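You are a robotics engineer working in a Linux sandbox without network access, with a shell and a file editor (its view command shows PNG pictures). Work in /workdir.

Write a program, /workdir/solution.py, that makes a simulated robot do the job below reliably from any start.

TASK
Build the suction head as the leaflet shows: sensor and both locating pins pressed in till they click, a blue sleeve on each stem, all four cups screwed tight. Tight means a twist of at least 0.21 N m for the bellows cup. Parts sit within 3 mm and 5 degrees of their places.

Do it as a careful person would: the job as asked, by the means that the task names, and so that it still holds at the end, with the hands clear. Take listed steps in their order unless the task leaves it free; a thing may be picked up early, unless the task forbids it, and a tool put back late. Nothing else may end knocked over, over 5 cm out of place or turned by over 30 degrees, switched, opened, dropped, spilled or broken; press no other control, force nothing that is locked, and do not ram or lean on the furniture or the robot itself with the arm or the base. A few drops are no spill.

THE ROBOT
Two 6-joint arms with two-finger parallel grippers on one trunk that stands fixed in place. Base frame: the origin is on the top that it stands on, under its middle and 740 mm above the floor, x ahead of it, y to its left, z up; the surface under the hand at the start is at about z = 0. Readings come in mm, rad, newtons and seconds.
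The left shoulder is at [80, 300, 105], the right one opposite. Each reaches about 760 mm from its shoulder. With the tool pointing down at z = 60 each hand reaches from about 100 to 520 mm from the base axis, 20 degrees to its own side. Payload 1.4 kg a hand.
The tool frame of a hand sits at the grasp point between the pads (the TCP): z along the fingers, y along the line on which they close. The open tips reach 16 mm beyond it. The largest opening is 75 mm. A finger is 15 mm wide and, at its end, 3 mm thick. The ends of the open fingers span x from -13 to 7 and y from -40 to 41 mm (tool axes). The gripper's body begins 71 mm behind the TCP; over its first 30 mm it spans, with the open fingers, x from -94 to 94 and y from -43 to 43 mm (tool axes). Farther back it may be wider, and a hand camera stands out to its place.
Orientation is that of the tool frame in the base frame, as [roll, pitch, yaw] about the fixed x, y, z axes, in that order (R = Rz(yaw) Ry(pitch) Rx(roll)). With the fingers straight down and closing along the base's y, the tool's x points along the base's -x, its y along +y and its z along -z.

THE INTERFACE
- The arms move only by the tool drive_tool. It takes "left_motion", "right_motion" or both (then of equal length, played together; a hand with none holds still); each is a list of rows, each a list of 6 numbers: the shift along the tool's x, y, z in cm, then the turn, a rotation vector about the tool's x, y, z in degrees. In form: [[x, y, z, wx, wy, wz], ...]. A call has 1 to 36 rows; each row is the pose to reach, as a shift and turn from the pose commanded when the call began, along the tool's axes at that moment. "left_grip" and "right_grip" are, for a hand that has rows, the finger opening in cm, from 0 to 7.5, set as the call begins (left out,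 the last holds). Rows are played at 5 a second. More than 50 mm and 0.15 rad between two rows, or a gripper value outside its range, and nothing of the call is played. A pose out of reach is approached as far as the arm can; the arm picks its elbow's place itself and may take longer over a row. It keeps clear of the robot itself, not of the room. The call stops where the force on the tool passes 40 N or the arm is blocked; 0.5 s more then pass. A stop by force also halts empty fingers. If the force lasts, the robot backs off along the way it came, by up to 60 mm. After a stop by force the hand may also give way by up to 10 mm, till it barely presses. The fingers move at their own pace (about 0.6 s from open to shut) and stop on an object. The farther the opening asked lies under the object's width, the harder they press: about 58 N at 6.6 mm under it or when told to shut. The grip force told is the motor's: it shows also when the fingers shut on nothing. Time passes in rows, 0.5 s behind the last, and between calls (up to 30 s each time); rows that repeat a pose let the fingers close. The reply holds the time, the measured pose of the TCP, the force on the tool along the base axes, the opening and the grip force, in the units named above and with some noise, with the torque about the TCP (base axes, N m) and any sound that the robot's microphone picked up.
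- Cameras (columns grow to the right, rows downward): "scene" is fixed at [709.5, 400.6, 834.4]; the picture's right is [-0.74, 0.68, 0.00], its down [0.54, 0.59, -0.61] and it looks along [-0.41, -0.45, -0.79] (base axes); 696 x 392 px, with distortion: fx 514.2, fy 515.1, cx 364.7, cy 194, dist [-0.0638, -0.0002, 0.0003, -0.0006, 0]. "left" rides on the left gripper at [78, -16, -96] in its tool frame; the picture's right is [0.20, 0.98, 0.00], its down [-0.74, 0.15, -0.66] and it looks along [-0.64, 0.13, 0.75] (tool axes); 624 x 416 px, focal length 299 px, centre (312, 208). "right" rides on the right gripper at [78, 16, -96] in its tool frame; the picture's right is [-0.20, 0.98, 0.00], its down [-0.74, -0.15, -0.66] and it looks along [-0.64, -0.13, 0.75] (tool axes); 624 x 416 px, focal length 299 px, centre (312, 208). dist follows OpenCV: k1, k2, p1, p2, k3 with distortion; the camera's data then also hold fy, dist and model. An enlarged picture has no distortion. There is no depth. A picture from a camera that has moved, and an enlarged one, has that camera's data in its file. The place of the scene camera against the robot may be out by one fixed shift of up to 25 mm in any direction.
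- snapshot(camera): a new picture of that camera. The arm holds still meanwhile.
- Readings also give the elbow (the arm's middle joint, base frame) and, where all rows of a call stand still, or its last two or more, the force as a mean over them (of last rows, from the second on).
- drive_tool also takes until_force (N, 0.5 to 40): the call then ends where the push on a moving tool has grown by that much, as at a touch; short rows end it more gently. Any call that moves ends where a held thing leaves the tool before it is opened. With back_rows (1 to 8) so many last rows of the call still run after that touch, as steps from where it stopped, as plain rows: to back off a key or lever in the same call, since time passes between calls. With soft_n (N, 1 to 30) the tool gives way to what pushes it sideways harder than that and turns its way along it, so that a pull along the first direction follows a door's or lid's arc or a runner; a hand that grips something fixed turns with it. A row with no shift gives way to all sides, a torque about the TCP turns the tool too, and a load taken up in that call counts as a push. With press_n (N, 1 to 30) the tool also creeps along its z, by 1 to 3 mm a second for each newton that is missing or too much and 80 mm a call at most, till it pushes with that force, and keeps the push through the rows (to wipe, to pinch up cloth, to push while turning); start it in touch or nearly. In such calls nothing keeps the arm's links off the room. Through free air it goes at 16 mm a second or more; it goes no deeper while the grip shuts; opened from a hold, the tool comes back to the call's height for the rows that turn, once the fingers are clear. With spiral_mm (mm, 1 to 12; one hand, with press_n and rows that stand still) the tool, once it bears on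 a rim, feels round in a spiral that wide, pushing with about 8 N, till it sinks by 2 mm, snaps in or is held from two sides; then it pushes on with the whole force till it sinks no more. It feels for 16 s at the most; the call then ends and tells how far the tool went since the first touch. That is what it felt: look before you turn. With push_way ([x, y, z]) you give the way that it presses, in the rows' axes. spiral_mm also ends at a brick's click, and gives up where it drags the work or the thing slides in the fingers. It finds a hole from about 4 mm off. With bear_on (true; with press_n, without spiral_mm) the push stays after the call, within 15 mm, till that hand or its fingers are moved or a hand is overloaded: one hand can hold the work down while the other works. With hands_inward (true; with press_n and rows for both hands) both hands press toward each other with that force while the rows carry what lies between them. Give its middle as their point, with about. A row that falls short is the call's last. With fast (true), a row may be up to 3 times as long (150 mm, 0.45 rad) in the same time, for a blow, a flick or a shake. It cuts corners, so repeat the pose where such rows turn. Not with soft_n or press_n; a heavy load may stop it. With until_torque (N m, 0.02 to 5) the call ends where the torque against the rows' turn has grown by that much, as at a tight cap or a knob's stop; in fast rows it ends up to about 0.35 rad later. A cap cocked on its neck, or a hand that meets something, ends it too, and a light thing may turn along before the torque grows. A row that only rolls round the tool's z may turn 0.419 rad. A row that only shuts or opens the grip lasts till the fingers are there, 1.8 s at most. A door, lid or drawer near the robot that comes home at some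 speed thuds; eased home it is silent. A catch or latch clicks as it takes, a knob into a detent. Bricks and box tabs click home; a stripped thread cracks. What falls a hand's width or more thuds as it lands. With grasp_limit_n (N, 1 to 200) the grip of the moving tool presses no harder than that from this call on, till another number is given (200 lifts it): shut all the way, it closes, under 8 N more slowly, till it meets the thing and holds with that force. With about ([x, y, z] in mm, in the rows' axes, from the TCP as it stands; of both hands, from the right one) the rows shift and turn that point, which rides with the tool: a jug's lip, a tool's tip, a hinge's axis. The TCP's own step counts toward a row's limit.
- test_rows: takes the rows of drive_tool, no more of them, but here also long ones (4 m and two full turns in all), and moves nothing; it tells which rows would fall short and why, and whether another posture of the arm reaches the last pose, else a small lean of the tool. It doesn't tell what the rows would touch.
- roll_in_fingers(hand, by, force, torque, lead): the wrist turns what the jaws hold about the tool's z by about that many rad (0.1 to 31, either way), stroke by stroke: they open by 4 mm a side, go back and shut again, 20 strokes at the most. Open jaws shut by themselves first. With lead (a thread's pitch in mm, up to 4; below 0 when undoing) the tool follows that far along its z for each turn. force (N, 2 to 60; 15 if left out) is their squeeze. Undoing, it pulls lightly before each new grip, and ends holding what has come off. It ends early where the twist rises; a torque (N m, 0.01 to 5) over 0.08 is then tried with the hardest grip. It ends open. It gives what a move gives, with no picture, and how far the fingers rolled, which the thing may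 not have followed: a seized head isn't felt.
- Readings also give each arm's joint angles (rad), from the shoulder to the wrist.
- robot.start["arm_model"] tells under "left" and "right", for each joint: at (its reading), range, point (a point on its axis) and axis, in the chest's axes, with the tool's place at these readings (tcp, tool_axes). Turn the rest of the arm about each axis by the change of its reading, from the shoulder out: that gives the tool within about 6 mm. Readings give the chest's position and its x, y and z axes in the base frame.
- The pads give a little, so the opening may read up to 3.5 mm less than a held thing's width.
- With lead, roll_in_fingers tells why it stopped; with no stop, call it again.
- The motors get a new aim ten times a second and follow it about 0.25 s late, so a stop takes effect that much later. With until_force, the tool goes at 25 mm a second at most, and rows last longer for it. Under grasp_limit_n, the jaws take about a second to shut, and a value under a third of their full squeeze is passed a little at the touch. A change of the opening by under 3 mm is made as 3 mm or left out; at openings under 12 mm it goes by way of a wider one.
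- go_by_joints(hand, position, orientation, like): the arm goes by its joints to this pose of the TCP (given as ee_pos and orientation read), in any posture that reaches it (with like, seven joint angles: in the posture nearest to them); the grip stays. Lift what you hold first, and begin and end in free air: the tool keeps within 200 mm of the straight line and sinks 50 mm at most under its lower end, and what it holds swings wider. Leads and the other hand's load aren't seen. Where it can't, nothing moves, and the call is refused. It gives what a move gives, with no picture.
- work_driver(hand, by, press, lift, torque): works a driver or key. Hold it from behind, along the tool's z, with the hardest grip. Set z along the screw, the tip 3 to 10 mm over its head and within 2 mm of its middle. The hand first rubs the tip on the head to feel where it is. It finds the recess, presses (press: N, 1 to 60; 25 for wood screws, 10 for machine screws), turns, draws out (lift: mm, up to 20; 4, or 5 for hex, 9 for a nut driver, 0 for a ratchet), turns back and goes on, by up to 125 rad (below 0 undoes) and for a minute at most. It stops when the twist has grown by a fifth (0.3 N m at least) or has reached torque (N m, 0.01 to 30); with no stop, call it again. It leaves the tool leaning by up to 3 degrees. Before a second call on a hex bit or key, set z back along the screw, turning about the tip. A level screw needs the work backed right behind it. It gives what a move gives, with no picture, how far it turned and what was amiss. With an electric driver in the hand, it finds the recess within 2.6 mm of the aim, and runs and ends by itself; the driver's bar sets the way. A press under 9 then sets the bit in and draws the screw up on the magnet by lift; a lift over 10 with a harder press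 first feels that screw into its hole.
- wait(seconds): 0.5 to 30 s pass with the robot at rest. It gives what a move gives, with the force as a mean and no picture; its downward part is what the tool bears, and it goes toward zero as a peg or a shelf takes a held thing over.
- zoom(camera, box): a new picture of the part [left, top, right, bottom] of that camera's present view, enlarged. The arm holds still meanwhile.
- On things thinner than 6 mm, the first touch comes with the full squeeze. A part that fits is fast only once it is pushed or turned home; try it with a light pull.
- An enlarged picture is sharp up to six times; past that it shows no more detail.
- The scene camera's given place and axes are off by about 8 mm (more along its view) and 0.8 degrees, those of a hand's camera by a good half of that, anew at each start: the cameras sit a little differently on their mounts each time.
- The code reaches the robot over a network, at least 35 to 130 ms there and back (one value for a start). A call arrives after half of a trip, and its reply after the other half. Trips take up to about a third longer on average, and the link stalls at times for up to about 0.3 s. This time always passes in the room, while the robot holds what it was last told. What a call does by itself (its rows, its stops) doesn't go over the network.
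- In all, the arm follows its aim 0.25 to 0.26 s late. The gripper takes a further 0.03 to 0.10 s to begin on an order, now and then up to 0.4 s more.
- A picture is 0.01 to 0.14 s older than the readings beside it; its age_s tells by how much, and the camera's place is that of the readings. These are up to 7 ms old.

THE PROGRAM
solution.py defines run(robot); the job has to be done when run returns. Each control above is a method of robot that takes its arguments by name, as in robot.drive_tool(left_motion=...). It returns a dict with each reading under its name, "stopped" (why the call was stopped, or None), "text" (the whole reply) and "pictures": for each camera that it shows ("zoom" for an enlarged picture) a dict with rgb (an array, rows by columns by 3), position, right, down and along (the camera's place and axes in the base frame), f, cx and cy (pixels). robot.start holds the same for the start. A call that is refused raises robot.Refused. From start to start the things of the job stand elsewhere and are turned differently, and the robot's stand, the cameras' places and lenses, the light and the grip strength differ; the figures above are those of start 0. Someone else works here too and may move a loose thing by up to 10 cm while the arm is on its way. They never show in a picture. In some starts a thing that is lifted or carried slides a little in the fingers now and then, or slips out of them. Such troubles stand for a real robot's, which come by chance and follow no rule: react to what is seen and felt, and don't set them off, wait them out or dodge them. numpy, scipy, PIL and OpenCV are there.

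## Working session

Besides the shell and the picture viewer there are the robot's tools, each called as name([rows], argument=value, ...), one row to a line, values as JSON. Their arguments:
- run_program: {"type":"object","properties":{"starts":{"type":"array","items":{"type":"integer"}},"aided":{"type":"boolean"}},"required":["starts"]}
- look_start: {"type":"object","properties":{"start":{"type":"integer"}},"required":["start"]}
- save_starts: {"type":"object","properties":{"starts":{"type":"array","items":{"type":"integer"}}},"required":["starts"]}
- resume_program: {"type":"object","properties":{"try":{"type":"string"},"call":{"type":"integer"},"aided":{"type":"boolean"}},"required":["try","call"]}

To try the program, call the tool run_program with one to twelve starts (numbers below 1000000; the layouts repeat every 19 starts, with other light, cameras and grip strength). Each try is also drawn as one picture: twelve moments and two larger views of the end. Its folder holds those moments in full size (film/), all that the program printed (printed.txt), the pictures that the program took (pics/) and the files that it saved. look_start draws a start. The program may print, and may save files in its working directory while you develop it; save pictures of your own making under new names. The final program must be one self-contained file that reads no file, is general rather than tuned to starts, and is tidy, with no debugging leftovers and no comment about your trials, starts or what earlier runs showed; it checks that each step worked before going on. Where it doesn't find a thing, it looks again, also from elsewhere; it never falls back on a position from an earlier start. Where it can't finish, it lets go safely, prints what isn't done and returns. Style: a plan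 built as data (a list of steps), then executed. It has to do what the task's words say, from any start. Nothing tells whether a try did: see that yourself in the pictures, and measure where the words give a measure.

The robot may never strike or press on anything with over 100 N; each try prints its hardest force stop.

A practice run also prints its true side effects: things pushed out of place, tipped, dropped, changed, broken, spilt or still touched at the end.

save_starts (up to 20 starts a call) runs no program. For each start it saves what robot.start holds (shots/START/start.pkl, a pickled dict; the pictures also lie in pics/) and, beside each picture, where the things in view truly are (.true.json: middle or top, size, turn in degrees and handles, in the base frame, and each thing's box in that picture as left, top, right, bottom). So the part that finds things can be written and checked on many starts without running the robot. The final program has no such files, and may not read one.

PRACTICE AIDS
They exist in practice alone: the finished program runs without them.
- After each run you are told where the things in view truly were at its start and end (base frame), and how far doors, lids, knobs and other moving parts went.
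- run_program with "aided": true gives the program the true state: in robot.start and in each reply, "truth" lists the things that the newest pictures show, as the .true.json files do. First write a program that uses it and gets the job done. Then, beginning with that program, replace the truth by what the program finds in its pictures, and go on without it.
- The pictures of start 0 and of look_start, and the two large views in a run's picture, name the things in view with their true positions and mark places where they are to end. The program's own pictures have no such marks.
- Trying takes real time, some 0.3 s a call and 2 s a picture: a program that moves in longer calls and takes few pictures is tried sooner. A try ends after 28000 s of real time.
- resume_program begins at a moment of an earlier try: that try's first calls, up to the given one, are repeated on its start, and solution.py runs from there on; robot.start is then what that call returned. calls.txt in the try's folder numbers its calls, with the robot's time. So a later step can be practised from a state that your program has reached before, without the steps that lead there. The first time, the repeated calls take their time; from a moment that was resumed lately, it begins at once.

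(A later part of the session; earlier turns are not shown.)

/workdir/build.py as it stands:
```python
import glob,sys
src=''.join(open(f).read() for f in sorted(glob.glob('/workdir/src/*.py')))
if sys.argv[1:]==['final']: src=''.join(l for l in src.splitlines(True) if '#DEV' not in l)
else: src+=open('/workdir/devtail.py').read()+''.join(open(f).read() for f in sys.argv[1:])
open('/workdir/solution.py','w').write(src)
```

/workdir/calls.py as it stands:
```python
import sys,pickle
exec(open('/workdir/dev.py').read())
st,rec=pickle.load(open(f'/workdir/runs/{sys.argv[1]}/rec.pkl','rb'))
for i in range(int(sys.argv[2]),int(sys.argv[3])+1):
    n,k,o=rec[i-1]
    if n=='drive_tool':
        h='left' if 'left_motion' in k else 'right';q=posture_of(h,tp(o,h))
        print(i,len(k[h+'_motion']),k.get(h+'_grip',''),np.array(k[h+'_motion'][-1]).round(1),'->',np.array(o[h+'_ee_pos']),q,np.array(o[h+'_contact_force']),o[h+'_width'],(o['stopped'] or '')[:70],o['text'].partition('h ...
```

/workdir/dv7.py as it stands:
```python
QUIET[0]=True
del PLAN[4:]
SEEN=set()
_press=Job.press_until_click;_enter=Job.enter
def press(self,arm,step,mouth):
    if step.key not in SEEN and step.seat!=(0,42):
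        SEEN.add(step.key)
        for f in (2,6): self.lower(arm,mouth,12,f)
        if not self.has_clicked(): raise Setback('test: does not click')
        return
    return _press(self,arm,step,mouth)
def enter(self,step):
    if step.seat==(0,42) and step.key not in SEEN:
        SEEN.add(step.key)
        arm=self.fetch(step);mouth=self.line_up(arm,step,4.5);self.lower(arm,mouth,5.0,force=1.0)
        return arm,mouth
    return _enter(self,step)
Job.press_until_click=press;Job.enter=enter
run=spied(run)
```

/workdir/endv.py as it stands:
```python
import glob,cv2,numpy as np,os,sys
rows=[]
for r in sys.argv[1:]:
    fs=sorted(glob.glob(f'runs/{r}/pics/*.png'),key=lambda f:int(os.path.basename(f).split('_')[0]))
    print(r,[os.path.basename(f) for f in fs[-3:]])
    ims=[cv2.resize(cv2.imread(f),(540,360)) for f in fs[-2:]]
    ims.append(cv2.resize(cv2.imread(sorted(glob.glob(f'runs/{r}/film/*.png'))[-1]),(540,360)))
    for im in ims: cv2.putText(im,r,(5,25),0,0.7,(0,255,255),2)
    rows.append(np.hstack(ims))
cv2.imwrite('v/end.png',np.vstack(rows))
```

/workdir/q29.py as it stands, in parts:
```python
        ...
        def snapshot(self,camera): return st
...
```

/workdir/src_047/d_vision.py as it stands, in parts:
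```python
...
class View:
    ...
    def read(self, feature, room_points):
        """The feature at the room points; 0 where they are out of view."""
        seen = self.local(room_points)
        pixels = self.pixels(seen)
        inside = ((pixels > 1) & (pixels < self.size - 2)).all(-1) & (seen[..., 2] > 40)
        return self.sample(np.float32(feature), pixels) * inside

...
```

```bash
cd /workdir && grep -v -E "plate|on seat|poised|leaflet|holder|recognised| part " runs/054_start422/log.txt | sed -n 1,48p | cut -c1-175
```

```text
[1] found 0.67 0.34 [290.  99.] -90.00 [538. 204.] -91.50
[6] found 0.67 0.50 [290.  99.] -90.00 [538. 220.] -90.00
[6] found 0.67 0.50 [290.  99.] -90.00 [538. 220.] -90.00
[6] found 0.67 0.50 [290.  99.] -90.00 [538. 220.] -90.00
[9] found 0.67 0.50 [290.  99.] -90.00 [538. 220.] -90.00
[9] found 0.74 0.50 [338.  72.] -84.00 [538. 220.] -90.00
[12] found 0.74 0.50 [338.  72.] -84.00 [538. 220.] -90.00
[12] found 0.74 0.50 [338.  72.] -84.00 [538. 220.] -90.00
[15] found 0.74 0.50 [338.  72.] -84.00 [538. 220.] -90.00
[15] found 0.80 0.50 [308.  90.] -84.00 [538. 220.] -90.00
[33] scene 0.39 [36.  8.] [-14.62 -15.07  26.82] [-0.44 -0.7  -0.16] 0.83 149 #23
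[35]  lookout left [318.37 189.54  10.  ] 0.61
[40]  lookout left [318.37 189.54  10.  ] 0.61
[46]  lookout left [318.37 189.54  10.  ] 0.61
[52]  lookout left [320.73  29.56  10.  ] 0.61
[58]  lookout left [399.54 110.73  10.  ] 0.44
[63] sensor left [ 404. -168.    8.] lean 36 tip 0 slant 0 heading -30 cost 7.95
[67] ! other grasp 36 heading -60 slant 0 cost 11.63
[82]   down [-0.9   0.57 -0.38] [ 0.7 -0.5 -0.4]
[83]   closed 22.60 [ 1.6 -1.   0.7]
[87]   grip [-0.1   0.19 -1.02] [ 0.06 -1.94] 0.73 150 | [-0.63  0.12 -0.7 ] [ 0.19 -2.61] 0.75 #44
[87]   foot [-1.44 -1.77 26.76] [-0.93 -1.36]
[91]   grip [-0.1   0.17 -1.03] [ 0.02 -1.92] 0.67 137 | [-1.5   0.04 -0.09] [ 0.17 -3.87] 0.67 #46
[91]   foot [-1.22  0.37  6.58] [-0.35 -0.34]
[95]   grip [ 0.08  0.19 -1.14] [ 0.1  -1.71] 0.66 138 | [-0.46  0.11 -0.81] [ 0.24 -2.39] 0.68 #48
[95]   foot [-0.38  0.46  3.  ] [0.27 0.05]
[96]   lowered 5.00 1.00 [ 0.1   1.23 -5.8 ] [0.19 0.11] [ 0.7 -0.5  0.7] 
[97]   lowered 12 2 [  0.58   1.36 -11.89] [0.19 0.11] [0.1 0.1 2.3] 
[98]   lowered 12 6 [ -0.62   1.13 -12.87] [0.22 0.23] [0.2 0.4 6.3] 
[98] SETBACK sensor (0, 0) test: does not click
[99]   held 22.60 [  0.48   1.92 -12.02] 
[111] SETBACK sensor (0, 0) something holds the left hand back
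[124]   lowered 12 2 [  0.34   0.74 -11.1 ] [ 0.09 -0.12] [ 0.8 -1.2  7.2] 
[125]   lowered 12 6 [  0.21   0.76 -11.69] [ 0.14 -0.14] [ 0.9 -0.7  9.9] 
[126]   lowered 12 10 [ -0.06   1.05 -12.29] [ 0.14 -0.14] [ 0.1 -1.2 11.9] 
[127]   lowered 12 15 [ -0.01   1.05 -12.66] [ 0.22 -0.11] [-1.3  1.  12.6] 
[128]   lowered 12 20 [ -0.01   1.25 -12.96] [ 0.21 -0.11] [ 0.1  0.3 14.7] 
[129]   lowered 12 25 [  0.35   1.1  -14.45] [ 0.27 -0.14] [-1.4  0.  18.4] : snap
[133] locating pin right [ 377. -222.   11.] lean 0 tip 0 slant 0 heading 14 cost 7.57
[162]   down [-0.34 -0.02  0.46] [ 0.5 -0.4  0.9]
[163]   closed 16.80 [-0.2 -0.9  1.9]
[165] ! set down [194.09 -51.97   0.  ] heading 110 tip 0
[169]   grip [ 0.47 -0.04 -0.29] [ 0.01 -0.31] 0.81 114 | [ 1.06 -0.19 -0.96] [0.1  0.26] 0.84 #70
[172]   lowered 0.50 2.50 [-1.28 -0.98 -0.23] [0.05 0.2 ] [1.  1.6 6.5] 
[176] locating pin left [194. -52.   0.] lean 0 tip 0 slant 0 heading -81 cost 1.66
[187]   down [-0.61 -1.54  3.38] [-0.1 -0.2  1. ]
[188]   closed 16.80 [0.  0.  2.3]
[189] SETBACK locating pin (0, -42) the left arm stopped: stopped in row 6 (left hand): the held thing left the tool; the commanded pose is now the measured one
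```

```bash
cd /workdir && python calls.py 054_start422 98 123 | cut -c1-230; grep -E "^\[(10[0-9]|11[0-9]|12[0-3])\]" runs/054_start422/log.txt | cut -c1-170; grep -v -E "plate|on seat|poised|leaflet|holder|recognised| part " runs/054_start422/log.txt | sed -n 49,110p | grep -E "lost|SETBACK|locating|down|closed|slid" | cut -c1-150
```

```text
98 2  [ 2.   0.   0.3 -0.1  4.2 -0.2] -> [309.5 103.1  96.8] [-0.64 -0.23  2.24  0.48 -0.05 -0.01] [0.2 0.4 6.3] 22.6  
99 2  [-2.5  0.  -0.7  0.1 -5.5  0.1] -> [310.7 103.2  98.1] [-0.64 -0.24  2.23  0.48 -0.06 -0.01] [-1.2  0.1  0.3] 22.6  
100 2  [0. 0. 0. 0. 0. 0.] -> [310.8 103.3  98.1] [-0.64 -0.24  2.23  0.48 -0.06 -0.01] [0.1 0.2 1.5] 22.6  
101 3 3.3 [0. 0. 0. 0. 0. 0.] -> [309.8 104.1  96.5] [-0.64 -0.24  2.24  0.48 -0.06 -0.01] [-0.3 -1.6  0.5] 32.5  
102 7  [-3.3 -0.1 -3.9  0.1 -2.   0.3] -> [311.2 102.  140.5] [-0.64 -0.25  2.08  0.65 -0.05 -0.01] [ 0.1 -0.3 -1.1] 32.5  
103 4  [-0.9 -0.1 -1.   0.1  1.2  0.1] -> [310.2 102.4 158.6] [-0.64 -0.25  2.    0.73 -0.05 -0.01] [ 0.2  0.6 -0.7] 32.5  
106 17 3.3 [  1.6   0.2   2.9  -5.9  34.  -15.4] -> [313.4  99.9 125.8] [-0.63  0.3   1.46  1.32 -0.02  0.22] [-2.1  0.9 -0.6] 32.5  
109 8  [ 0.2 -0.1  2.2  0.5  0.6 -0.5] -> [313.6  97.  109.9] [-0.63  0.31  1.51  1.26 -0.03  0.24] [ 0.7 -1.6  3.9] 32.5  
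110 5  [ 0.   0.3 -0.1  0.  -1.2  0.7] -> [314.5  99.  109.6] [-0.62  0.29  1.54  1.23 -0.03  0.22] [ 1.5 -2.4  5.3] 32.5  
111 8  [ 0.3 -0.1  2.9 -0.4  2.1 -0.7] -> [313.5  98.7 106.8] [-0.63  0.28  1.57  1.2  -0.02  0.24] [ 2.3 -1.5 19.4] 32.5  
112 2  [-0.1 -0.1 -2.   0.4 -1.8 -0. ] -> [313.7  99.1 108.3] [-0.63  0.28  1.56  1.21 -0.02  0.24] [ 0.5 -0.5  9.2] 32.5  
113 4  [-0.4 -0.2 -2.4  0.1 -0.4  0. ] -> [314.2  97.8 118.9] [-0.63  0.3   1.5   1.27 -0.03  0.24] [-1.1  0.8 -0.7] 32.5  
116 2 3.3 [-0.1  0.3 -0.7 -1.   0.7  0.4] -> [314.9 100.4 126.6] [-0.63  0.3   1.46  1.32 -0.01  0.23] [-2.1  0.8 -0.5] 32.5  
119 8  [ 0.3 -0.3  2.3  0.6  1.  -0.3] -> [312.6  99.1 106. ] [-0.63  0.32  1.53  1.25 -0.03  0.24] [-0.2 -0.5  0.9] 32.5  
120 3  [-0.2  0.1  0.2 -0.2 -0.4  0.5] -> [314.6  99.2 104.2] [-0.62  0.32  1.53  1.24 -0.02  0.23] [ 0.6  0.1 -0.4] 32.5  
121 8  [ 0.2 -0.2  1.7  0.3 -0.1 -0.3] -> [314.   96.9  88. ] [-0.63  0.32  1.59  1.17 -0.03  0.24] [ 0.5 -0.8  1.2] 32.5  
122 3  [ 0.1  0.3  0.4 -0.4  0.2  0.3] -> [314.6  98.9  84.6] [-0.63  0.32  1.6   1.16 -0.02  0.23] [ 0.3 -0.6  0.6] 32.5  
123 3 0.0 [0. 0. 0. 0. 0. 0.] -> [315.1  99.5  84.5] [-0.63  0.32  1.6   1.16 -0.02  0.23] [ 0.6 -1.7  1.5] 22.3  
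[105]   plate [ 0.87 -0.71 -0.34] [ 0.05  0.05 -0.18] 0.74 392 #50
[105]   on seat -12.00 [0.4  1.15 0.43] 0.79 180 #51
[108]   plate [-0.68 -0.13 -0.05] [-0.15  0.13  0.12] 0.77 653 #52
[111] SETBACK sensor (0, 0) something holds the left hand back
[115]   plate [-0.3   0.12  0.05] [-0.16 -0.04  0.01] 0.73 401 #53
[115]   on seat -11.57 [ 0.58  1.4  -1.18] 0.59 149 #54
[115]   on seat -12 [ 0.58  1.39 -0.74] 0.58 145
[115]   on seat -8 [ 0.51  0.36 -3.55] 0.61 185
[115]   on seat -4 [ 0.58  1.38 -5.4 ] 0.39 119
[115]   on seat 0 [ 0.54  0.71 -0.13] 0.29 96
[118]   plate [-0.38  0.07  0.25] [-0.29  0.28  0.19] 0.71 615 #55
[190] lost 0.00 [157.8  -87.83 -11.27] 
[212] locating pin right [ 427. -123.    7.] lean -14 tip 0 slant 0 heading -58 cost 4.97
[226]   down [0.14 0.8  0.27] [-0.1 -0.4  0.6]
[227]   closed 16.80 [-0.9  0.2  1.7]
[259] SETBACK locating pin (0, -42) test: does not click
[284] locating pin left [162. -62.  -1.] lean -42 tip -90 slant 0 heading 369 cost 15.00
[295]   down [-0.15 -0.01  0.6 ] [0.  0.1 0.9]
[296]   closed 16.60 [-0.7 -0.1  1.7]
[297] SETBACK locating pin (0, 42) the left arm stopped: stopped in row 11 (left hand): the held thing left the tool; the commanded pose is now the me
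[298] lost 0.00 [ 162.62 -172.36   26.51] 
[328] locating pin right [  97. -105.   -0.] lean -70 tip -90 slant 0 heading 390 cost 53.88
[339]   down [ 0.02 -1.16 -1.01] [ 0.3 -0.3  0.2]
[340]   closed 16.80 [-0.4  0.1  1.8]
[342] ! set down [194.09 -51.97   0.  ] heading 62 tip -90
[352] locating pin left [194. -52.   0.] lean 76 tip 90 slant 0 heading 242 cost 16.95
[367]   down [-1.47  0.5   1.19] [0.  0.2 0.3]
[368]   closed 16.60 [-0.1  1.1  1.3]
[390] ! slid [ 1.57  0.14 -0.08] [ 0.55 -0.55] 0.81 0.94 #144
```

```bash
cd /workdir && python build.py final && python lint.py && cp solution.py final_055.py && grep -n -i -E "dev|log\(|trial[^s]|start [0-9]" solution.py | head
```

```text
undefined []
unused ['run']
unknown attrs []
lines 2456 long 0
324:        return np.log((self.smooth[..., upper] + 8) / (self.smooth[..., lower] + 8))
479:    """Like fit_edges, but begins at the most promising of many trial offsets from the prior."""
691:        green, blue, light = view.ratio(1, 0), view.ratio(2, 1), np.log(view.smooth + 8)
```

run_program(starts=[468,469,470,471,472,473,474,475,476,477,478,479])

```text
start 468: the program ran to its end; ended at 1175 s after 618 calls; force stops 0; side effects: none; picture: runs/055_start468/film.png
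truly, at the start (base frame, mm): spacer sleeve middle [148.0, -184.0, 11.0], turned -84.0 degrees; spacer sleeve middle [292.0, -149.0, 11.0], turned -114.0 degrees; spacer sleeve middle [306.0, -356.0, 11.0], turned -84.0 degrees; spacer sleeve middle [351.0, -433.0, 11.0], turned -85.0 degrees; bellows cup middle [169.0, 5.0, 19.0], turned -170.0 degrees; bellows cup middle [372.0, 12.0, 19.0], turned 145.0 degrees; bellows cup middle [169.0, -429.0, 19.0], turned -162.0 degrees; bellows cup middle [259.0, -529.0, 19.0], turned 143.0 degrees; locating pin middle [472.0, -465.0, 37.0], turned 164.0 degrees; locating pin middle [440.0, -571.0, 37.0], turned 164.0 degrees; part sensor middle [456.0, -518.0, 36.0], turned 164.0 degrees; pin holder middle [456.0, -518.0, 10.0], turned -106.0 degrees
truly, at the end (base frame, mm): spacer sleeve middle [404.0, -172.0, 69.0], turned 8.0 degrees; spacer sleeve middle [404.0, -307.0, 69.0], turned 48.0 degrees; spacer sleeve middle [332.0, -308.0, 69.0], turned 36.0 degrees; spacer sleeve middle [332.0, -172.0, 69.0], turned -43.0 degrees; bellows cup middle [332.0, -172.0, 98.0], turned -129.0 degrees; bellows cup middle [404.0, -172.0, 98.0], turned 171.0 degrees; bellows cup middle [404.0, -308.0, 98.0], turned -109.0 degrees; bellows cup middle [332.0, -308.0, 98.0], turned -171.0 degrees; locating pin middle [326.0, -240.0, 75.0], turned -155.0 degrees; locating pin middle [410.0, -240.0, 75.0], turned -175.0 degrees; part sensor middle [368.0, -240.0, 74.0], turned -166.0 degrees; pin holder middle [456.0, -518.0, 10.0], turned -106.0 degrees
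Trying again to screw cup 2 tight: the cup is not as it was.
The suction head is built.

start 469: the program ran to its end; ended at 1307 s after 660 calls; force stops 0; side effects: none; picture: runs/055_start469/film.png
truly, at the start (base frame, mm): spacer sleeve middle [201.0, -177.0, 11.0], turned -70.0 degrees; spacer sleeve middle [249.0, -192.0, 11.0], turned -12.0 degrees; spacer sleeve middle [308.0, -381.0, 11.0], turned -26.0 degrees; bellows cup middle [151.0, -199.0, 19.0], turned -117.0 degrees; bellows cup middle [120.0, -88.0, 19.0], turned -133.0 degrees; bellows cup middle [460.0, -494.0, 19.0], turned -172.0 degrees; bellows cup middle [543.0, -447.0, 19.0], turned -140.0 degrees; locating pin middle [581.0, -270.0, 37.0], turned -131.0 degrees; locating pin middle [664.0, -342.0, 37.0], turned -131.0 degrees; part sensor middle [623.0, -306.0, 36.0], turned -131.0 degrees; leaflet middle [433.0, -17.0, 133.0], turned -32.0 degrees
truly, at the end (base frame, mm): spacer sleeve middle [432.0, -215.0, 69.0], turned 3.0 degrees; spacer sleeve middle [285.0, -170.0, 69.0], turned 33.0 degrees; spacer sleeve middle [336.0, -119.0, 69.0], turned 17.0 degrees; bellows cup middle [337.0, -119.0, 98.0], turned -80.0 degrees; bellows cup middle [286.0, -170.0, 98.0], turned -81.0 degrees; bellows cup middle [433.0, -215.0, 98.0], turned -95.0 degrees; locating pin middle [388.0, -162.0, 75.0], turned -171.0 degrees; part sensor middle [359.0, -192.0, 74.0], turned -104.0 degrees; leaflet middle [433.0, -17.0, 133.0], turned -32.0 degrees
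The suction head is built.

start 470: the program ran to its end; ended at 1237 s after 614 calls; force stops 0; side effects: none; picture: runs/055_start470/film.png
truly, at the start (base frame, mm): spacer sleeve middle [263.0, -201.0, 11.0], turned -44.0 degrees; spacer sleeve middle [161.0, -112.0, 11.0], turned -76.0 degrees; spacer sleeve middle [373.0, -405.0, 11.0], turned -69.0 degrees; spacer sleeve middle [435.0, -376.0, 11.0], turned -76.0 degrees; bellows cup middle [84.0, -90.0, 19.0], turned -157.0 degrees; bellows cup middle [252.0, -8.0, 19.0], turned -168.0 degrees; bellows cup middle [361.0, -497.0, 19.0], turned -100.0 degrees; bellows cup middle [456.0, -445.0, 19.0], turned -153.0 degrees; locating pin middle [475.0, -221.0, 37.0], turned -104.0 degrees; locating pin middle [581.0, -248.0, 37.0], turned -104.0 degrees; part sensor middle [528.0, -234.0, 36.0], turned -104.0 degrees; pin holder middle [528.0, -234.0, 10.0], turned -14.0 degrees; leaflet middle [535.0, 19.0, 133.0], turned -43.0 degrees
truly, at the end (base frame, mm): spacer sleeve middle [433.0, -215.0, 69.0], turned -22.0 degrees; spacer sleeve middle [285.0, -170.0, 69.0], turned -96.0 degrees; spacer sleeve middle [382.0, -265.0, 69.0], turned -76.0 degrees; spacer sleeve middle [336.0, -119.0, 69.0], turned -38.0 degrees; bellows cup middle [382.0, -266.0, 98.0], turned 172.0 degrees; bellows cup middle [433.0, -215.0, 98.0], turned -165.0 degrees; bellows cup middle [337.0, -119.0, 98.0], turned 62.0 degrees; bellows cup middle [286.0, -170.0, 98.0], turned -6.0 degrees; locating pin middle [329.0, -222.0, 75.0], turned 165.0 degrees; locating pin middle [389.0, -162.0, 75.0], turned -75.0 degrees; part sensor middle [359.0, -192.0, 74.0], turned 32.0 degrees; leaflet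 middle [535.0, 19.0, 133.0], turned -43.0 degrees; pin holder middle [528.0, -234.0, 10.0], turned -14.0 degrees
The suction head is built.

start 471: the program ran to its end; ended at 1338 s after 698 calls; force stops 0; side effects: none; picture: runs/055_start471/film.png
truly, at the start (base frame, mm): spacer sleeve middle [196.0, -147.0, 11.0], turned -74.0 degrees; spacer sleeve middle [255.0, -95.0, 11.0], turned -18.0 degrees; spacer sleeve middle [473.0, -392.0, 11.0], turned -76.0 degrees; spacer sleeve middle [432.0, -322.0, 11.0], turned -20.0 degrees; bellows cup middle [119.0, -174.0, 19.0], turned -173.0 degrees; bellows cup middle [306.0, -22.0, 19.0], turned -160.0 degrees; bellows cup middle [587.0, -414.0, 19.0], turned -107.0 degrees; bellows cup middle [525.0, -453.0, 19.0], turned -162.0 degrees; locating pin middle [475.0, -232.0, 37.0], turned -104.0 degrees; locating pin middle [582.0, -258.0, 37.0], turned -104.0 degrees; part sensor middle [528.0, -245.0, 36.0], turned -104.0 degrees; leaflet middle [517.0, 34.0, 133.0], turned -44.0 degrees
truly, at the end (base frame, mm): spacer sleeve middle [286.0, -169.0, 69.0], turned -116.0 degrees; spacer sleeve middle [433.0, -215.0, 69.0], turned 100.0 degrees; spacer sleeve middle [337.0, -119.0, 69.0], turned -71.0 degrees; spacer sleeve middle [381.0, -266.0, 69.0], turned 89.0 degrees; bellows cup middle [286.0, -170.0, 98.0], turned -89.0 degrees; bellows cup middle [337.0, -119.0, 98.0], turned -131.0 degrees; bellows cup middle [433.0, -215.0, 98.0], turned -25.0 degrees; bellows cup middle [382.0, -266.0, 98.0], turned -87.0 degrees; locating pin middle [329.0, -222.0, 75.0], turned -165.0 degrees; locating pin middle [389.0, -163.0, 75.0], turned -74.0 degrees; part sensor middle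 [359.0, -192.0, 74.0], turned 33.0 degrees; leaflet middle [517.0, 34.0, 133.0], turned -44.0 degrees; pin holder middle [528.0, -245.0, 10.0], turned -14.0 degrees
Trying again to slide sleeve 3 on: the sleeve is no longer under the fingers.
The suction head is built.

start 472: the program ran to its end; ended at 1982 s after 1160 calls; force stops 0; side effects: none; picture: runs/055_start472/film.png
truly, at the start (base frame, mm): spacer sleeve middle [218.0, -185.0, 11.0], turned -41.0 degrees; spacer sleeve middle [156.0, -136.0, 11.0], turned -82.0 degrees; spacer sleeve middle [329.0, -302.0, 11.0], turned -56.0 degrees; spacer sleeve middle [368.0, -341.0, 11.0], turned -34.0 degrees; bellows cup middle [71.0, -103.0, 19.0], turned -111.0 degrees; bellows cup middle [169.0, 20.0, 19.0], turned -126.0 degrees; bellows cup middle [425.0, -510.0, 19.0], turned -168.0 degrees; bellows cup middle [509.0, -383.0, 19.0], turned -165.0 degrees; locating pin middle [553.0, -318.0, 37.0], turned -132.0 degrees; locating pin middle [635.0, -391.0, 37.0], turned -132.0 degrees; part sensor middle [594.0, -354.0, 36.0], turned -132.0 degrees; leaflet middle [456.0, -16.0, 133.0], turned -57.0 degrees
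truly, at the end (base frame, mm): spacer sleeve middle [432.0, -215.0, 69.0], turned 95.0 degrees; spacer sleeve middle [285.0, -169.0, 69.0], turned -101.0 degrees; spacer sleeve middle [381.0, -266.0, 69.0], turned 63.0 degrees; spacer sleeve middle [336.0, -118.0, 69.0], turned 58.0 degrees; bellows cup middle [337.0, -119.0, 98.0], turned -45.0 degrees; bellows cup middle [382.0, -266.0, 98.0], turned -169.0 degrees; bellows cup middle [286.0, -170.0, 98.0], turned -14.0 degrees; bellows cup middle [433.0, -215.0, 98.0], turned -45.0 degrees; locating pin middle [329.0, -222.0, 75.0], turned -130.0 degrees; locating pin middle [388.0, -162.0, 75.0], turned -169.0 degrees; part sensor middle [359.0, -192.0, 74.0], turned -77.0 degrees; leaflet middle [456.0, -16.0, 133.0], turned -57.0 degrees; pin holder middle [594.0, -354.0, 10.0], turned -42.0 degrees
Trying again to press the sensor in: no sensor is to be found within reach.
Trying again to press the sensor in: no sensor is to be found within reach.
Trying again to press the sensor in: no sensor is to be found within reach.
The suction head is built.

start 473: the program ran to its end; ended at 1225 s after 649 calls; force stops 0; side effects: none; picture: runs/055_start473/film.png
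truly, at the start (base frame, mm): spacer sleeve middle [404.0, 0.0, 11.0], turned -57.0 degrees; spacer sleeve middle [277.0, -118.0, 11.0], turned -121.0 degrees; spacer sleeve middle [229.0, -436.0, 11.0], turned -127.0 degrees; spacer sleeve middle [295.0, -363.0, 11.0], turned -62.0 degrees; bellows cup middle [166.0, -113.0, 19.0], turned -141.0 degrees; bellows cup middle [339.0, 28.0, 19.0], turned -163.0 degrees; bellows cup middle [293.0, -493.0, 19.0], turned 166.0 degrees; bellows cup middle [421.0, -391.0, 19.0], turned 173.0 degrees; locating pin middle [502.0, -442.0, 37.0], turned 173.0 degrees; locating pin middle [489.0, -551.0, 37.0], turned 173.0 degrees; part sensor middle [495.0, -496.0, 36.0], turned 173.0 degrees; pin holder middle [495.0, -496.0, 10.0], turned -97.0 degrees; leaflet middle [582.0, -66.0, 133.0], turned -92.0 degrees
truly, at the end (base frame, mm): spacer sleeve middle [404.0, -308.0, 69.0], turned -64.0 degrees; bellows cup middle [404.0, -172.0, 98.0], turned 138.0 degrees; bellows cup middle [404.0, -308.0, 98.0], turned 130.0 degrees; bellows cup middle [332.0, -172.0, 98.0], turned -42.0 degrees; bellows cup middle [332.0, -308.0, 98.0], turned -162.0 degrees; locating pin middle [326.0, -240.0, 75.0], turned -160.0 degrees; locating pin middle [410.0, -240.0, 75.0], turned -167.0 degrees; part sensor middle [368.0, -240.0, 74.0], turned -168.0 degrees; pin holder middle [495.0, -496.0, 10.0], turned -97.0 degrees
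The suction head is built.

start 474: the program ran to its end; ended at 1325 s after 686 calls; force stops 0; side effects: none; picture: runs/055_start474/film.png
truly, at the start (base frame, mm): spacer sleeve middle [353.0, 398.0, 11.0], turned -63.0 degrees; spacer sleeve middle [207.0, 326.0, 11.0], turned -89.0 degrees; spacer sleeve middle [147.0, 101.0, 11.0], turned -73.0 degrees; spacer sleeve middle [226.0, 30.0, 11.0], turned -84.0 degrees; bellows cup middle [231.0, 470.0, 19.0], turned 172.0 degrees; bellows cup middle [297.0, 490.0, 19.0], turned -166.0 degrees; bellows cup middle [143.0, 47.0, 19.0], turned -147.0 degrees; bellows cup middle [438.0, -49.0, 19.0], turned 169.0 degrees; locating pin middle [413.0, 131.0, 37.0], turned -163.0 degrees; locating pin middle [445.0, 26.0, 37.0], turned -163.0 degrees; part sensor middle [429.0, 79.0, 36.0], turned -163.0 degrees; leaflet middle [594.0, 286.0, 133.0], turned -89.0 degrees; pin holder middle [429.0, 79.0, 10.0], turned -73.0 degrees
truly, at the end (base frame, mm): spacer sleeve middle [354.0, 142.0, 69.0], turned -172.0 degrees; spacer sleeve middle [282.0, 142.0, 69.0], turned -152.0 degrees; bellows cup middle [354.0, 278.0, 98.0], turned -150.0 degrees; bellows cup middle [282.0, 278.0, 98.0], turned -114.0 degrees; bellows cup middle [282.0, 142.0, 98.0], turned -96.0 degrees; bellows cup middle [354.0, 142.0, 98.0], turned -132.0 degrees; locating pin middle [274.0, 210.0, 76.0], turned 84.0 degrees; locating pin middle [360.0, 210.0, 75.0], turned -32.0 degrees; part sensor middle [318.0, 210.0, 74.0], turned 169.0 degrees; leaflet middle [594.0, 286.0, 133.0], turned -89.0 degrees; pin holder middle [429.0, 79.0, 10.0], turned -73.0 degrees
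Trying again to slide sleeve 2 on: the sleeve is not as it was.
The suction head is built.

start 475: the program ran to its end; ended at 1493 s after 777 calls; force stops 0; side effects: none; picture: runs/055_start475/film.png
truly, at the start (base frame, mm): spacer sleeve middle [498.0, 76.0, 11.0], turned 171.0 degrees; spacer sleeve middle [538.0, -44.0, 11.0], turned -178.0 degrees; spacer sleeve middle [278.0, 68.0, 11.0], turned -176.0 degrees; spacer sleeve middle [211.0, 36.0, 11.0], turned -164.0 degrees; bellows cup middle [623.0, 10.0, 19.0], turned 122.0 degrees; bellows cup middle [616.0, -59.0, 19.0], turned 78.0 degrees; bellows cup middle [181.0, 94.0, 19.0], turned 69.0 degrees; bellows cup middle [87.0, 72.0, 19.0], turned 54.0 degrees; locating pin middle [260.0, -161.0, 37.0], turned 73.0 degrees; locating pin middle [154.0, -129.0, 37.0], turned 73.0 degrees; part sensor middle [207.0, -145.0, 36.0], turned 73.0 degrees; leaflet middle [436.0, -341.0, 133.0], turned -177.0 degrees; pin holder middle [207.0, -145.0, 10.0], turned 163.0 degrees
truly, at the end (base frame, mm): spacer sleeve middle [292.0, -104.0, 69.0], turned -170.0 degrees; spacer sleeve middle [292.0, -32.0, 69.0], turned 63.0 degrees; spacer sleeve middle [427.0, -32.0, 69.0], turned 41.0 degrees; spacer sleeve middle [427.0, -104.0, 69.0], turned 71.0 degrees; bellows cup middle [292.0, -104.0, 98.0], turned -158.0 degrees; bellows cup middle [292.0, -32.0, 98.0], turned 137.0 degrees; bellows cup middle [428.0, -32.0, 98.0], turned 70.0 degrees; bellows cup middle [428.0, -104.0, 98.0], turned 39.0 degrees; locating pin middle [360.0, -110.0, 75.0], turned 34.0 degrees; locating pin middle [359.0, -26.0, 75.0], turned 138.0 degrees; part sensor middle [360.0, -68.0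, 74.0], turned 101.0 degrees; pin holder middle [207.0, -145.0, 10.0], turned 163.0 degrees; leaflet middle [436.0, -341.0, 133.0], turned -177.0 degrees
Trying again to slide sleeve 1 on: a pose is out of reach.
Trying again to screw cup 4 tight: the cup is not as it was.
The suction head is built.

start 476: the program ran to its end; ended at 1199 s after 647 calls; force stops 0; side effects: none; picture: runs/055_start476/film.png
truly, at the start (base frame, mm): spacer sleeve middle [245.0, -185.0, 11.0], turned -81.0 degrees; spacer sleeve middle [172.0, -136.0, 11.0], turned -111.0 degrees; spacer sleeve middle [320.0, -530.0, 11.0], turned -102.0 degrees; spacer sleeve middle [255.0, -426.0, 11.0], turned -53.0 degrees; bellows cup middle [366.0, -139.0, 19.0], turned 153.0 degrees; bellows cup middle [379.0, 14.0, 19.0], turned 179.0 degrees; bellows cup middle [177.0, -436.0, 19.0], turned -159.0 degrees; bellows cup middle [211.0, -547.0, 19.0], turned 164.0 degrees; locating pin middle [418.0, -363.0, 37.0], turned 162.0 degrees; locating pin middle [384.0, -468.0, 37.0], turned 162.0 degrees; part sensor middle [401.0, -416.0, 36.0], turned 162.0 degrees; pin holder middle [401.0, -416.0, 10.0], turned -108.0 degrees
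truly, at the end (base frame, mm): spacer sleeve middle [354.0, -358.0, 69.0], turned 167.0 degrees; spacer sleeve middle [282.0, -222.0, 69.0], turned -104.0 degrees; spacer sleeve middle [354.0, -222.0, 69.0], turned -55.0 degrees; spacer sleeve middle [282.0, -358.0, 69.0], turned 51.0 degrees; bellows cup middle [282.0, -222.0, 98.0], turned -121.0 degrees; bellows cup middle [354.0, -358.0, 98.0], turned -144.0 degrees; bellows cup middle [282.0, -358.0, 98.0], turned -120.0 degrees; bellows cup middle [354.0, -222.0, 98.0], turned -51.0 degrees; locating pin middle [360.0, -290.0, 75.0], turned -138.0 degrees; locating pin middle [276.0, -290.0, 75.0], turned -53.0 degrees; part sensor middle [318.0, -290.0, 74.0], turned -162.0 degrees; pin holder middle [401.0, -416.0, 10.0], turned -108.0 degrees
The suction head is built.

start 477: the program ran to its end; ended at 1310 s after 660 calls; force stops 0; side effects: none; picture: runs/055_start477/film.png
truly, at the start (base frame, mm): spacer sleeve middle [222.0, -119.0, 11.0], turned -46.0 degrees; spacer sleeve middle [286.0, -8.0, 11.0], turned -46.0 degrees; spacer sleeve middle [368.0, -359.0, 11.0], turned -51.0 degrees; spacer sleeve middle [434.0, -344.0, 11.0], turned -47.0 degrees; bellows cup middle [65.0, -66.0, 19.0], turned -127.0 degrees; bellows cup middle [200.0, 16.0, 19.0], turned -150.0 degrees; bellows cup middle [415.0, -467.0, 19.0], turned -100.0 degrees; bellows cup middle [570.0, -404.0, 19.0], turned -159.0 degrees; locating pin middle [490.0, -239.0, 37.0], turned -133.0 degrees; locating pin middle [570.0, -313.0, 37.0], turned -133.0 degrees; part sensor middle [530.0, -276.0, 36.0], turned -133.0 degrees; leaflet middle [490.0, 12.0, 133.0], turned -49.0 degrees
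truly, at the end (base frame, mm): spacer sleeve middle [382.0, -265.0, 69.0], turned -149.0 degrees; spacer sleeve middle [432.0, -215.0, 69.0], turned -104.0 degrees; spacer sleeve middle [336.0, -119.0, 69.0], turned -15.0 degrees; spacer sleeve middle [285.0, -170.0, 69.0], turned 3.0 degrees; bellows cup middle [382.0, -266.0, 98.0], turned 164.0 degrees; bellows cup middle [337.0, -119.0, 98.0], turned -31.0 degrees; bellows cup middle [286.0, -170.0, 98.0], turned 48.0 degrees; bellows cup middle [433.0, -215.0, 98.0], turned -81.0 degrees; locating pin middle [329.0, -222.0, 75.0], turned 155.0 degrees; locating pin middle [389.0, -162.0, 75.0], turned -145.0 degrees; part sensor middle [359.0, -192.0, 74.0], turned -5.0 degrees; pin holder middle [530.0, -276.0, 10.0], turned -43.0 degrees; leaflet middle [490.0, 12.0, 133.0], turned -49.0 degrees
The suction head is built.

start 478: the program ran to its end; ended at 1285 s after 708 calls; force stops 0; side effects: none; picture: runs/055_start478/film.png
truly, at the start (base frame, mm): spacer sleeve middle [232.0, 283.0, 11.0], turned -150.0 degrees; spacer sleeve middle [436.0, 216.0, 11.0], turned -102.0 degrees; spacer sleeve middle [79.0, -10.0, 11.0], turned -109.0 degrees; spacer sleeve middle [188.0, 51.0, 11.0], turned -109.0 degrees; bellows cup middle [454.0, 311.0, 19.0], turned 109.0 degrees; bellows cup middle [60.0, -147.0, 19.0], turned 116.0 degrees; bellows cup middle [93.0, -92.0, 19.0], turned 131.0 degrees; locating pin middle [298.0, -79.0, 37.0], turned 125.0 degrees; locating pin middle [208.0, -142.0, 37.0], turned 125.0 degrees; part sensor middle [253.0, -111.0, 36.0], turned 125.0 degrees; pin holder middle [253.0, -111.0, 10.0], turned -145.0 degrees; leaflet middle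 [578.0, 48.0, 133.0], turned -123.0 degrees
truly, at the end (base frame, mm): spacer sleeve middle [229.0, 42.0, 69.0], turned 172.0 degrees; spacer sleeve middle [280.0, -9.0, 69.0], turned -93.0 degrees; bellows cup middle [376.0, 88.0, 98.0], turned -155.0 degrees; bellows cup middle [325.0, 139.0, 98.0], turned 177.0 degrees; bellows cup middle [280.0, -8.0, 98.0], turned -142.0 degrees; bellows cup middle [229.0, 42.0, 98.0], turned 83.0 degrees; locating pin middle [273.0, 95.0, 75.0], turned 173.0 degrees; locating pin middle [332.0, 36.0, 75.0], turned 177.0 degrees; part sensor middle [303.0, 65.0, 74.0], turned 46.0 degrees; pin holder middle [253.0, -110.0, 10.0], turned -145.0 degrees
The suction head is built.

start 479: the program ran to its end; ended at 1427 s after 704 calls; force stops 0; side effects: none; picture: runs/055_start479/film.png
truly, at the start (base frame, mm): spacer sleeve middle [307.0, 236.0, 11.0], turned -95.0 degrees; spacer sleeve middle [338.0, 291.0, 11.0], turned -123.0 degrees; spacer sleeve middle [105.0, -21.0, 11.0], turned -86.0 degrees; spacer sleeve middle [235.0, 20.0, 11.0], turned -50.0 degrees; bellows cup middle [251.0, 243.0, 19.0], turned 142.0 degrees; bellows cup middle [426.0, 267.0, 19.0], turned -165.0 degrees; bellows cup middle [294.0, -210.0, 19.0], turned -169.0 degrees; bellows cup middle [212.0, -161.0, 19.0], turned -148.0 degrees; locating pin middle [430.0, -124.0, 37.0], turned 150.0 degrees; locating pin middle [374.0, -219.0, 37.0], turned 150.0 degrees; part sensor middle [402.0, -171.0, 36.0], turned 150.0 degrees; pin holder middle [402.0, -171.0, 10.0], turned -120.0 degrees; leaflet middle [566.0, 223.0, 133.0], turned -90.0 degrees
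truly, at the end (base frame, mm): spacer sleeve middle [354.0, 42.0, 69.0], turned 24.0 degrees; spacer sleeve middle [355.0, 178.0, 69.0], turned 164.0 degrees; spacer sleeve middle [282.0, 178.0, 69.0], turned -7.0 degrees; spacer sleeve middle [282.0, 42.0, 69.0], turned 61.0 degrees; bellows cup middle [282.0, 42.0, 98.0], turned 124.0 degrees; bellows cup middle [354.0, 178.0, 98.0], turned 176.0 degrees; bellows cup middle [354.0, 42.0, 98.0], turned -72.0 degrees; bellows cup middle [282.0, 178.0, 98.0], turned -109.0 degrees; locating pin middle [360.0, 109.0, 75.0], turned 149.0 degrees; locating pin middle [276.0, 110.0, 75.0], turned 122.0 degrees; part sensor middle [318.0, 110.0, 74.0], turned 169.0 degrees; pin holder middle [402.0, -171.0, 10.0], turned -120.0 degrees; leaflet middle [566.0, 223.0, 133.0], turned -90.0 degrees
Trying again to screw cup 3 tight: the cup is not as it was.
The suction head is built.
```

```bash
cd /workdir; python endv.py 055_start474 055_start469 055_start473; python - <<'E'
import re
L=open('/workdir/runs/055_start474/calls.txt').read().splitlines()
run=[];out=[]
for l in L:
    n,t,_,name=l.split()[:4]
    if name=='drive_tool': run.append(int(n))
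    else:
        if len(run)>=6: out.append((run[0],run[-1]))
        run=[]
print(out)
E
```

```text
055_start474 ['689_zoom.png', '735_left.png', '736_zoom.png']
055_start469 ['662_zoom.png', '710_right.png', '711_zoom.png']
055_start473 ['652_zoom.png', '699_right.png', '700_zoom.png']
[(89, 98), (124, 136), (169, 177), (210, 215), (248, 253), (292, 299), (326, 331), (366, 371), (374, 418), (453, 458), (461, 502), (537, 542), (545, 586), (629, 637), (640, 682)]
```

View /workdir/v/end.png

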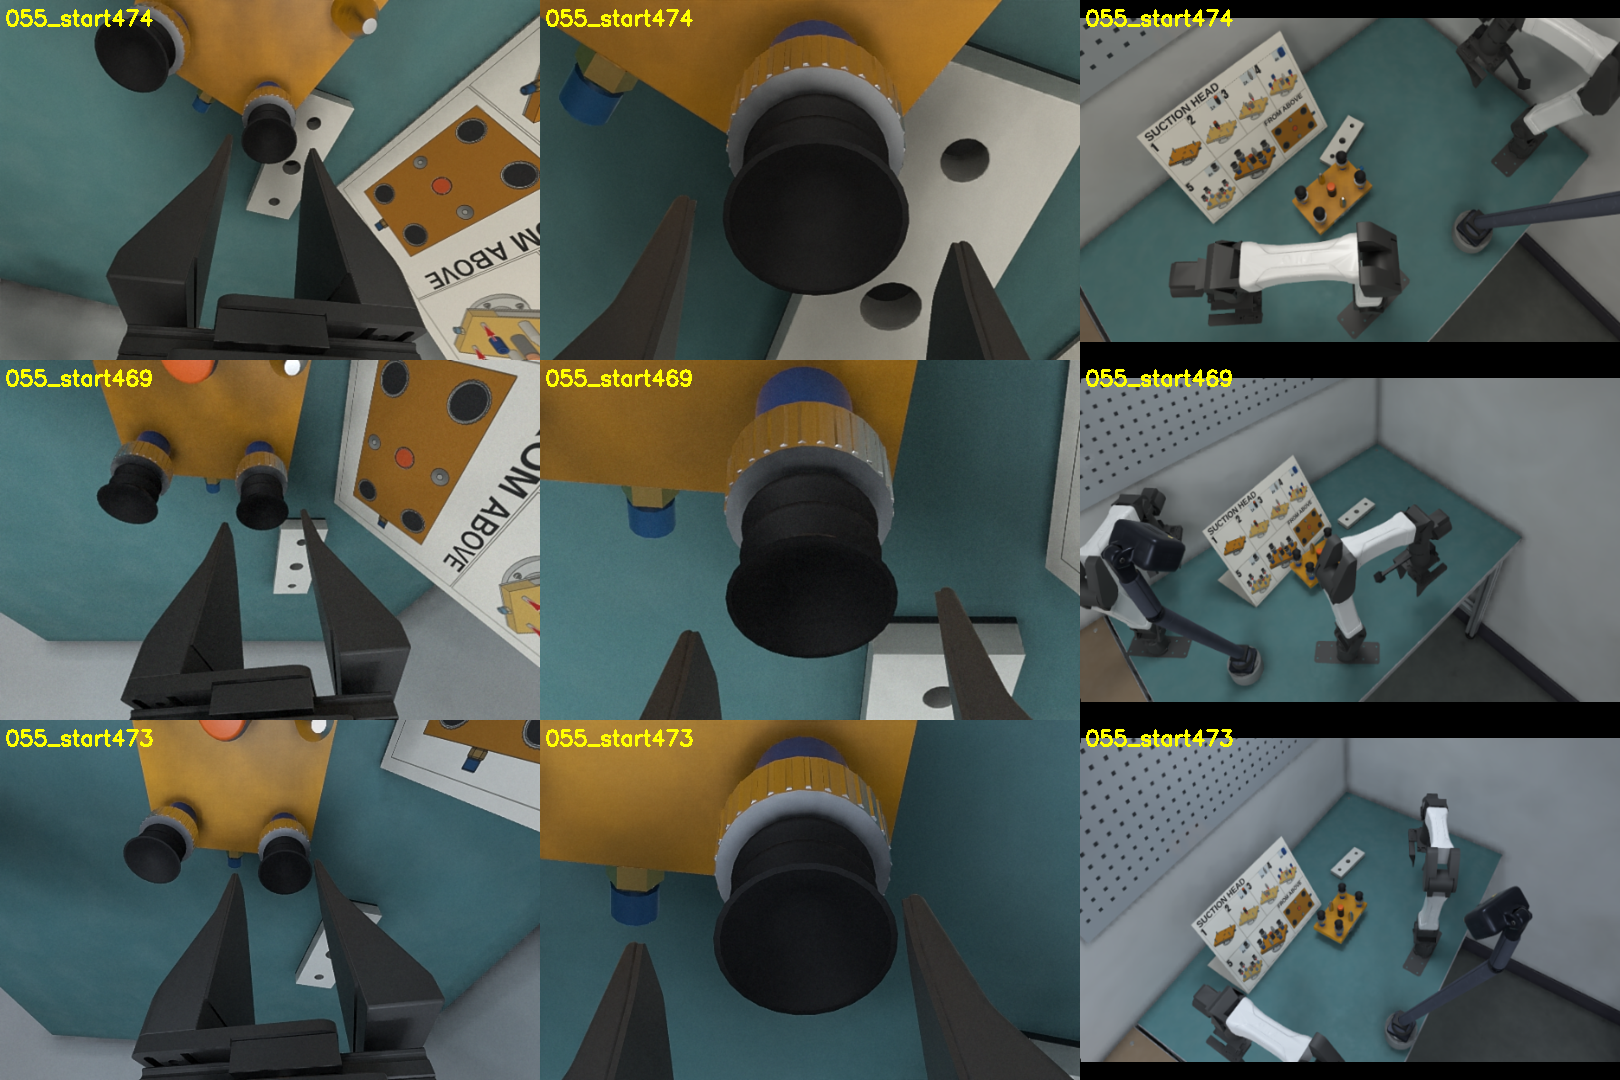

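```bash
cd /workdir && sed -n 120,138p runs/055_start474/calls.txt | tr '\n' ';'; cat > solution.py <<'E'
def run(robot):
    s=robot.start
    print(s['left_ee_pos'],s['left_orientation'],s['left_contact_force'],s['left_width'],s['text'].partition('heard')[2][:40])
    r=robot.snapshot(camera='left')
    print([t for t in r['truth'] if 'pin' in str(t) and 'holder' not in str(t)])
    robot.zoom(camera='left',box=[200,60,440,260])
E
```

```text
120 232.9 s drive_tool;121 234.1 s drive_tool;122 234.2 s snapshot;123 234.3 s zoom;124 236.3 s drive_tool;125 237.5 s drive_tool;126 238.9 s drive_tool;127 240.5 s drive_tool;128 242.2 s drive_tool;129 244.2 s drive_tool;130 245.6 s drive_tool;131 246.9 s drive_tool;132 248.1 s drive_tool;133 249.3 s drive_tool;134 250.5 s drive_tool;135 251.9 s drive_tool;136 253.9 s drive_tool;137 254.0 s snapshot;138 260.5 s drive_tool;
```

resume_program(try="055_start474", call=135, aided=true)

```text
start 474: the program ran to its end; ended at 252 s after 2 calls; force stops 0; side effects: none; picture: runs/056_start474/film.png
truly, at the start (base frame, mm): spacer sleeve middle [353.0, 398.0, 11.0], turned -63.0 degrees; spacer sleeve middle [207.0, 326.0, 11.0], turned -89.0 degrees; spacer sleeve middle [147.0, 101.0, 11.0], turned -73.0 degrees; spacer sleeve middle [226.0, 30.0, 11.0], turned -84.0 degrees; bellows cup middle [231.0, 470.0, 19.0], turned 172.0 degrees; bellows cup middle [297.0, 490.0, 19.0], turned -166.0 degrees; bellows cup middle [143.0, 47.0, 19.0], turned -147.0 degrees; bellows cup middle [438.0, -49.0, 19.0], turned 169.0 degrees; locating pin middle [413.0, 131.0, 37.0], turned -163.0 degrees; locating pin middle [445.0, 26.0, 37.0], turned -163.0 degrees; part sensor middle [429.0, 79.0,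 36.0], turned -163.0 degrees; leaflet middle [594.0, 286.0, 133.0], turned -89.0 degrees; pin holder middle [429.0, 79.0, 10.0], turned -73.0 degrees
truly, at the end (base frame, mm): spacer sleeve middle [353.0, 398.0, 11.0], turned -63.0 degrees; spacer sleeve middle [207.0, 326.0, 11.0], turned -89.0 degrees; spacer sleeve middle [147.0, 101.0, 11.0], turned -73.0 degrees; spacer sleeve middle [226.0, 30.0, 11.0], turned -84.0 degrees; bellows cup middle [231.0, 470.0, 19.0], turned 172.0 degrees; bellows cup middle [297.0, 490.0, 19.0], turned -166.0 degrees; bellows cup middle [143.0, 47.0, 19.0], turned -147.0 degrees; bellows cup middle [438.0, -49.0, 19.0], turned 169.0 degrees; locating pin middle [274.0, 210.0, 76.0], turned 84.0 degrees; locating pin middle [445.0, 26.0, 37.0], turned -163.0 degrees; part sensor middle [318.0, 210.0, 74.0], turned 169.0 degrees; pin holder middle [429.0, 79.0, 10.0], turned -73.0 degrees; leaflet middle [594.0, 286.0, 133.0], turned -89.0 degrees
[268.7, 208.3, 85.4] [3.082, -0.054, 0.776] [-0.5, 0.0, -0.2] 26.9 
[{'name': 'locating pin', 'centre': [274.0, 210.0, 76.0], 'size': [18.0, 18.0, 58.0], 'yaw': 84.0, 'tilt': 4, 'foot_top_z': [46.0, 105.0]}, {'name': 'locating pin', 'centre': [445.0, 26.0, 37.0], 'size': [18.0, 18.0, 58.0], 'yaw': -163.0, 'tilt': 0, 'foot_top_z': [8.0, 66.0]}]
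```

```bash
cd /workdir && cat > solution.py <<'E'
import numpy as np
from scipy.spatial.transform import Rotation
def run(robot):
    def tell(s,w):
        r=robot.snapshot(camera='left')
        print(w,s['left_ee_pos'],s['left_orientation'],s['left_contact_force'],s['left_width'],s['text'].partition('heard')[2][:10],[(t['centre'],t['tilt']) for t in r['truth'] if 'pin' in t['name'] and t['centre'][2]>60])
    s=robot.start;tell(s,'start')
    R=Rotation.from_euler('xyz',s['left_orientation']).as_matrix()
    for d in ((0,0,-3),(0,0,-3),(3,0,0),(3,0,0),(3,0,0),(3,0,0)):
        row=list(R.T@np.array(d)/10)+[0,0,0]
        tell(robot.drive_tool(left_motion=[row]*3),d)
    tell(robot.drive_tool(left_motion=[[0]*6]*4,left_grip=2.8),'open')
E
```

```text
(no output)
```

resume_program(try="055_start474", call=133, aided=true)

```text
start 474: the program ran to its end; ended at 259 s after 15 calls; force stops 0; side effects: none; picture: runs/057_start474/film.png
truly, at the start (base frame, mm): spacer sleeve middle [353.0, 398.0, 11.0], turned -63.0 degrees; spacer sleeve middle [207.0, 326.0, 11.0], turned -89.0 degrees; spacer sleeve middle [147.0, 101.0, 11.0], turned -73.0 degrees; spacer sleeve middle [226.0, 30.0, 11.0], turned -84.0 degrees; bellows cup middle [231.0, 470.0, 19.0], turned 172.0 degrees; bellows cup middle [297.0, 490.0, 19.0], turned -166.0 degrees; bellows cup middle [143.0, 47.0, 19.0], turned -147.0 degrees; bellows cup middle [438.0, -49.0, 19.0], turned 169.0 degrees; locating pin middle [413.0, 131.0, 37.0], turned -163.0 degrees; locating pin middle [445.0, 26.0, 37.0], turned -163.0 degrees; part sensor middle [429.0, 79.0, 36.0], turned -163.0 degrees; leaflet middle [594.0, 286.0, 133.0], turned -89.0 degrees; pin holder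 middle [429.0, 79.0, 10.0], turned -73.0 degrees
truly, at the end (base frame, mm): spacer sleeve middle [353.0, 398.0, 11.0], turned -63.0 degrees; spacer sleeve middle [207.0, 326.0, 11.0], turned -89.0 degrees; spacer sleeve middle [147.0, 101.0, 11.0], turned -73.0 degrees; spacer sleeve middle [226.0, 30.0, 11.0], turned -84.0 degrees; bellows cup middle [231.0, 470.0, 19.0], turned 172.0 degrees; bellows cup middle [297.0, 490.0, 19.0], turned -166.0 degrees; bellows cup middle [143.0, 47.0, 19.0], turned -147.0 degrees; bellows cup middle [438.0, -49.0, 19.0], turned 169.0 degrees; locating pin middle [275.0, 210.0, 75.0], turned 84.0 degrees; locating pin middle [445.0, 26.0, 37.0], turned -163.0 degrees; part sensor middle [318.0, 210.0, 74.0], turned 169.0 degrees; pin holder middle [429.0, 79.0, 10.0], turned -73.0 degrees; leaflet middle [594.0, 286.0, 133.0], turned -89.0 degrees
start [268.6, 206.3, 83.7] [3.079, -0.045, 0.775] [1.2, 0.5, 17.8] 16.8 : snap [([274.0, 210.0, 76.0], 4)]
(0, 0, -3) [268.4, 206.4, 82.3] [3.079, -0.045, 0.775] [0.7, 1.0, 19.8] 16.8  [([274.0, 210.0, 76.0], 5)]
(0, 0, -3) [267.7, 206.7, 80.4] [3.081, -0.044, 0.778] [2.2, 1.1, 21.0] 16.8  [([274.0, 210.0, 76.0], 5)]
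(3, 0, 0) [269.0, 206.3, 81.1] [3.079, -0.046, 0.778] [-0.4, 0.6, 21.5] 16.8  [([274.0, 210.0, 76.0], 5)]
(3, 0, 0) [270.0, 207.0, 80.9] [3.086, -0.044, 0.78] [-2.4, 0.9, 22.2] 16.8  [([274.0, 210.0, 75.0], 4)]
(3, 0, 0) [270.4, 207.0, 80.6] [3.093, -0.044, 0.779] [-2.5, 0.4, 23.7] 16.8  [([274.0, 210.0, 75.0], 4)]
(3, 0, 0) [270.9, 207.1, 80.8] [3.098, -0.035, 0.777] [-4.2, -0.4, 23.4] 16.8  [([275.0, 210.0, 75.0], 3)]
open [265.2, 205.9, 72.6] [3.126, -0.004, 0.773] [-3.6, -0.7, 19.4] 27.5  [([275.0, 210.0, 75.0], 3)]
```

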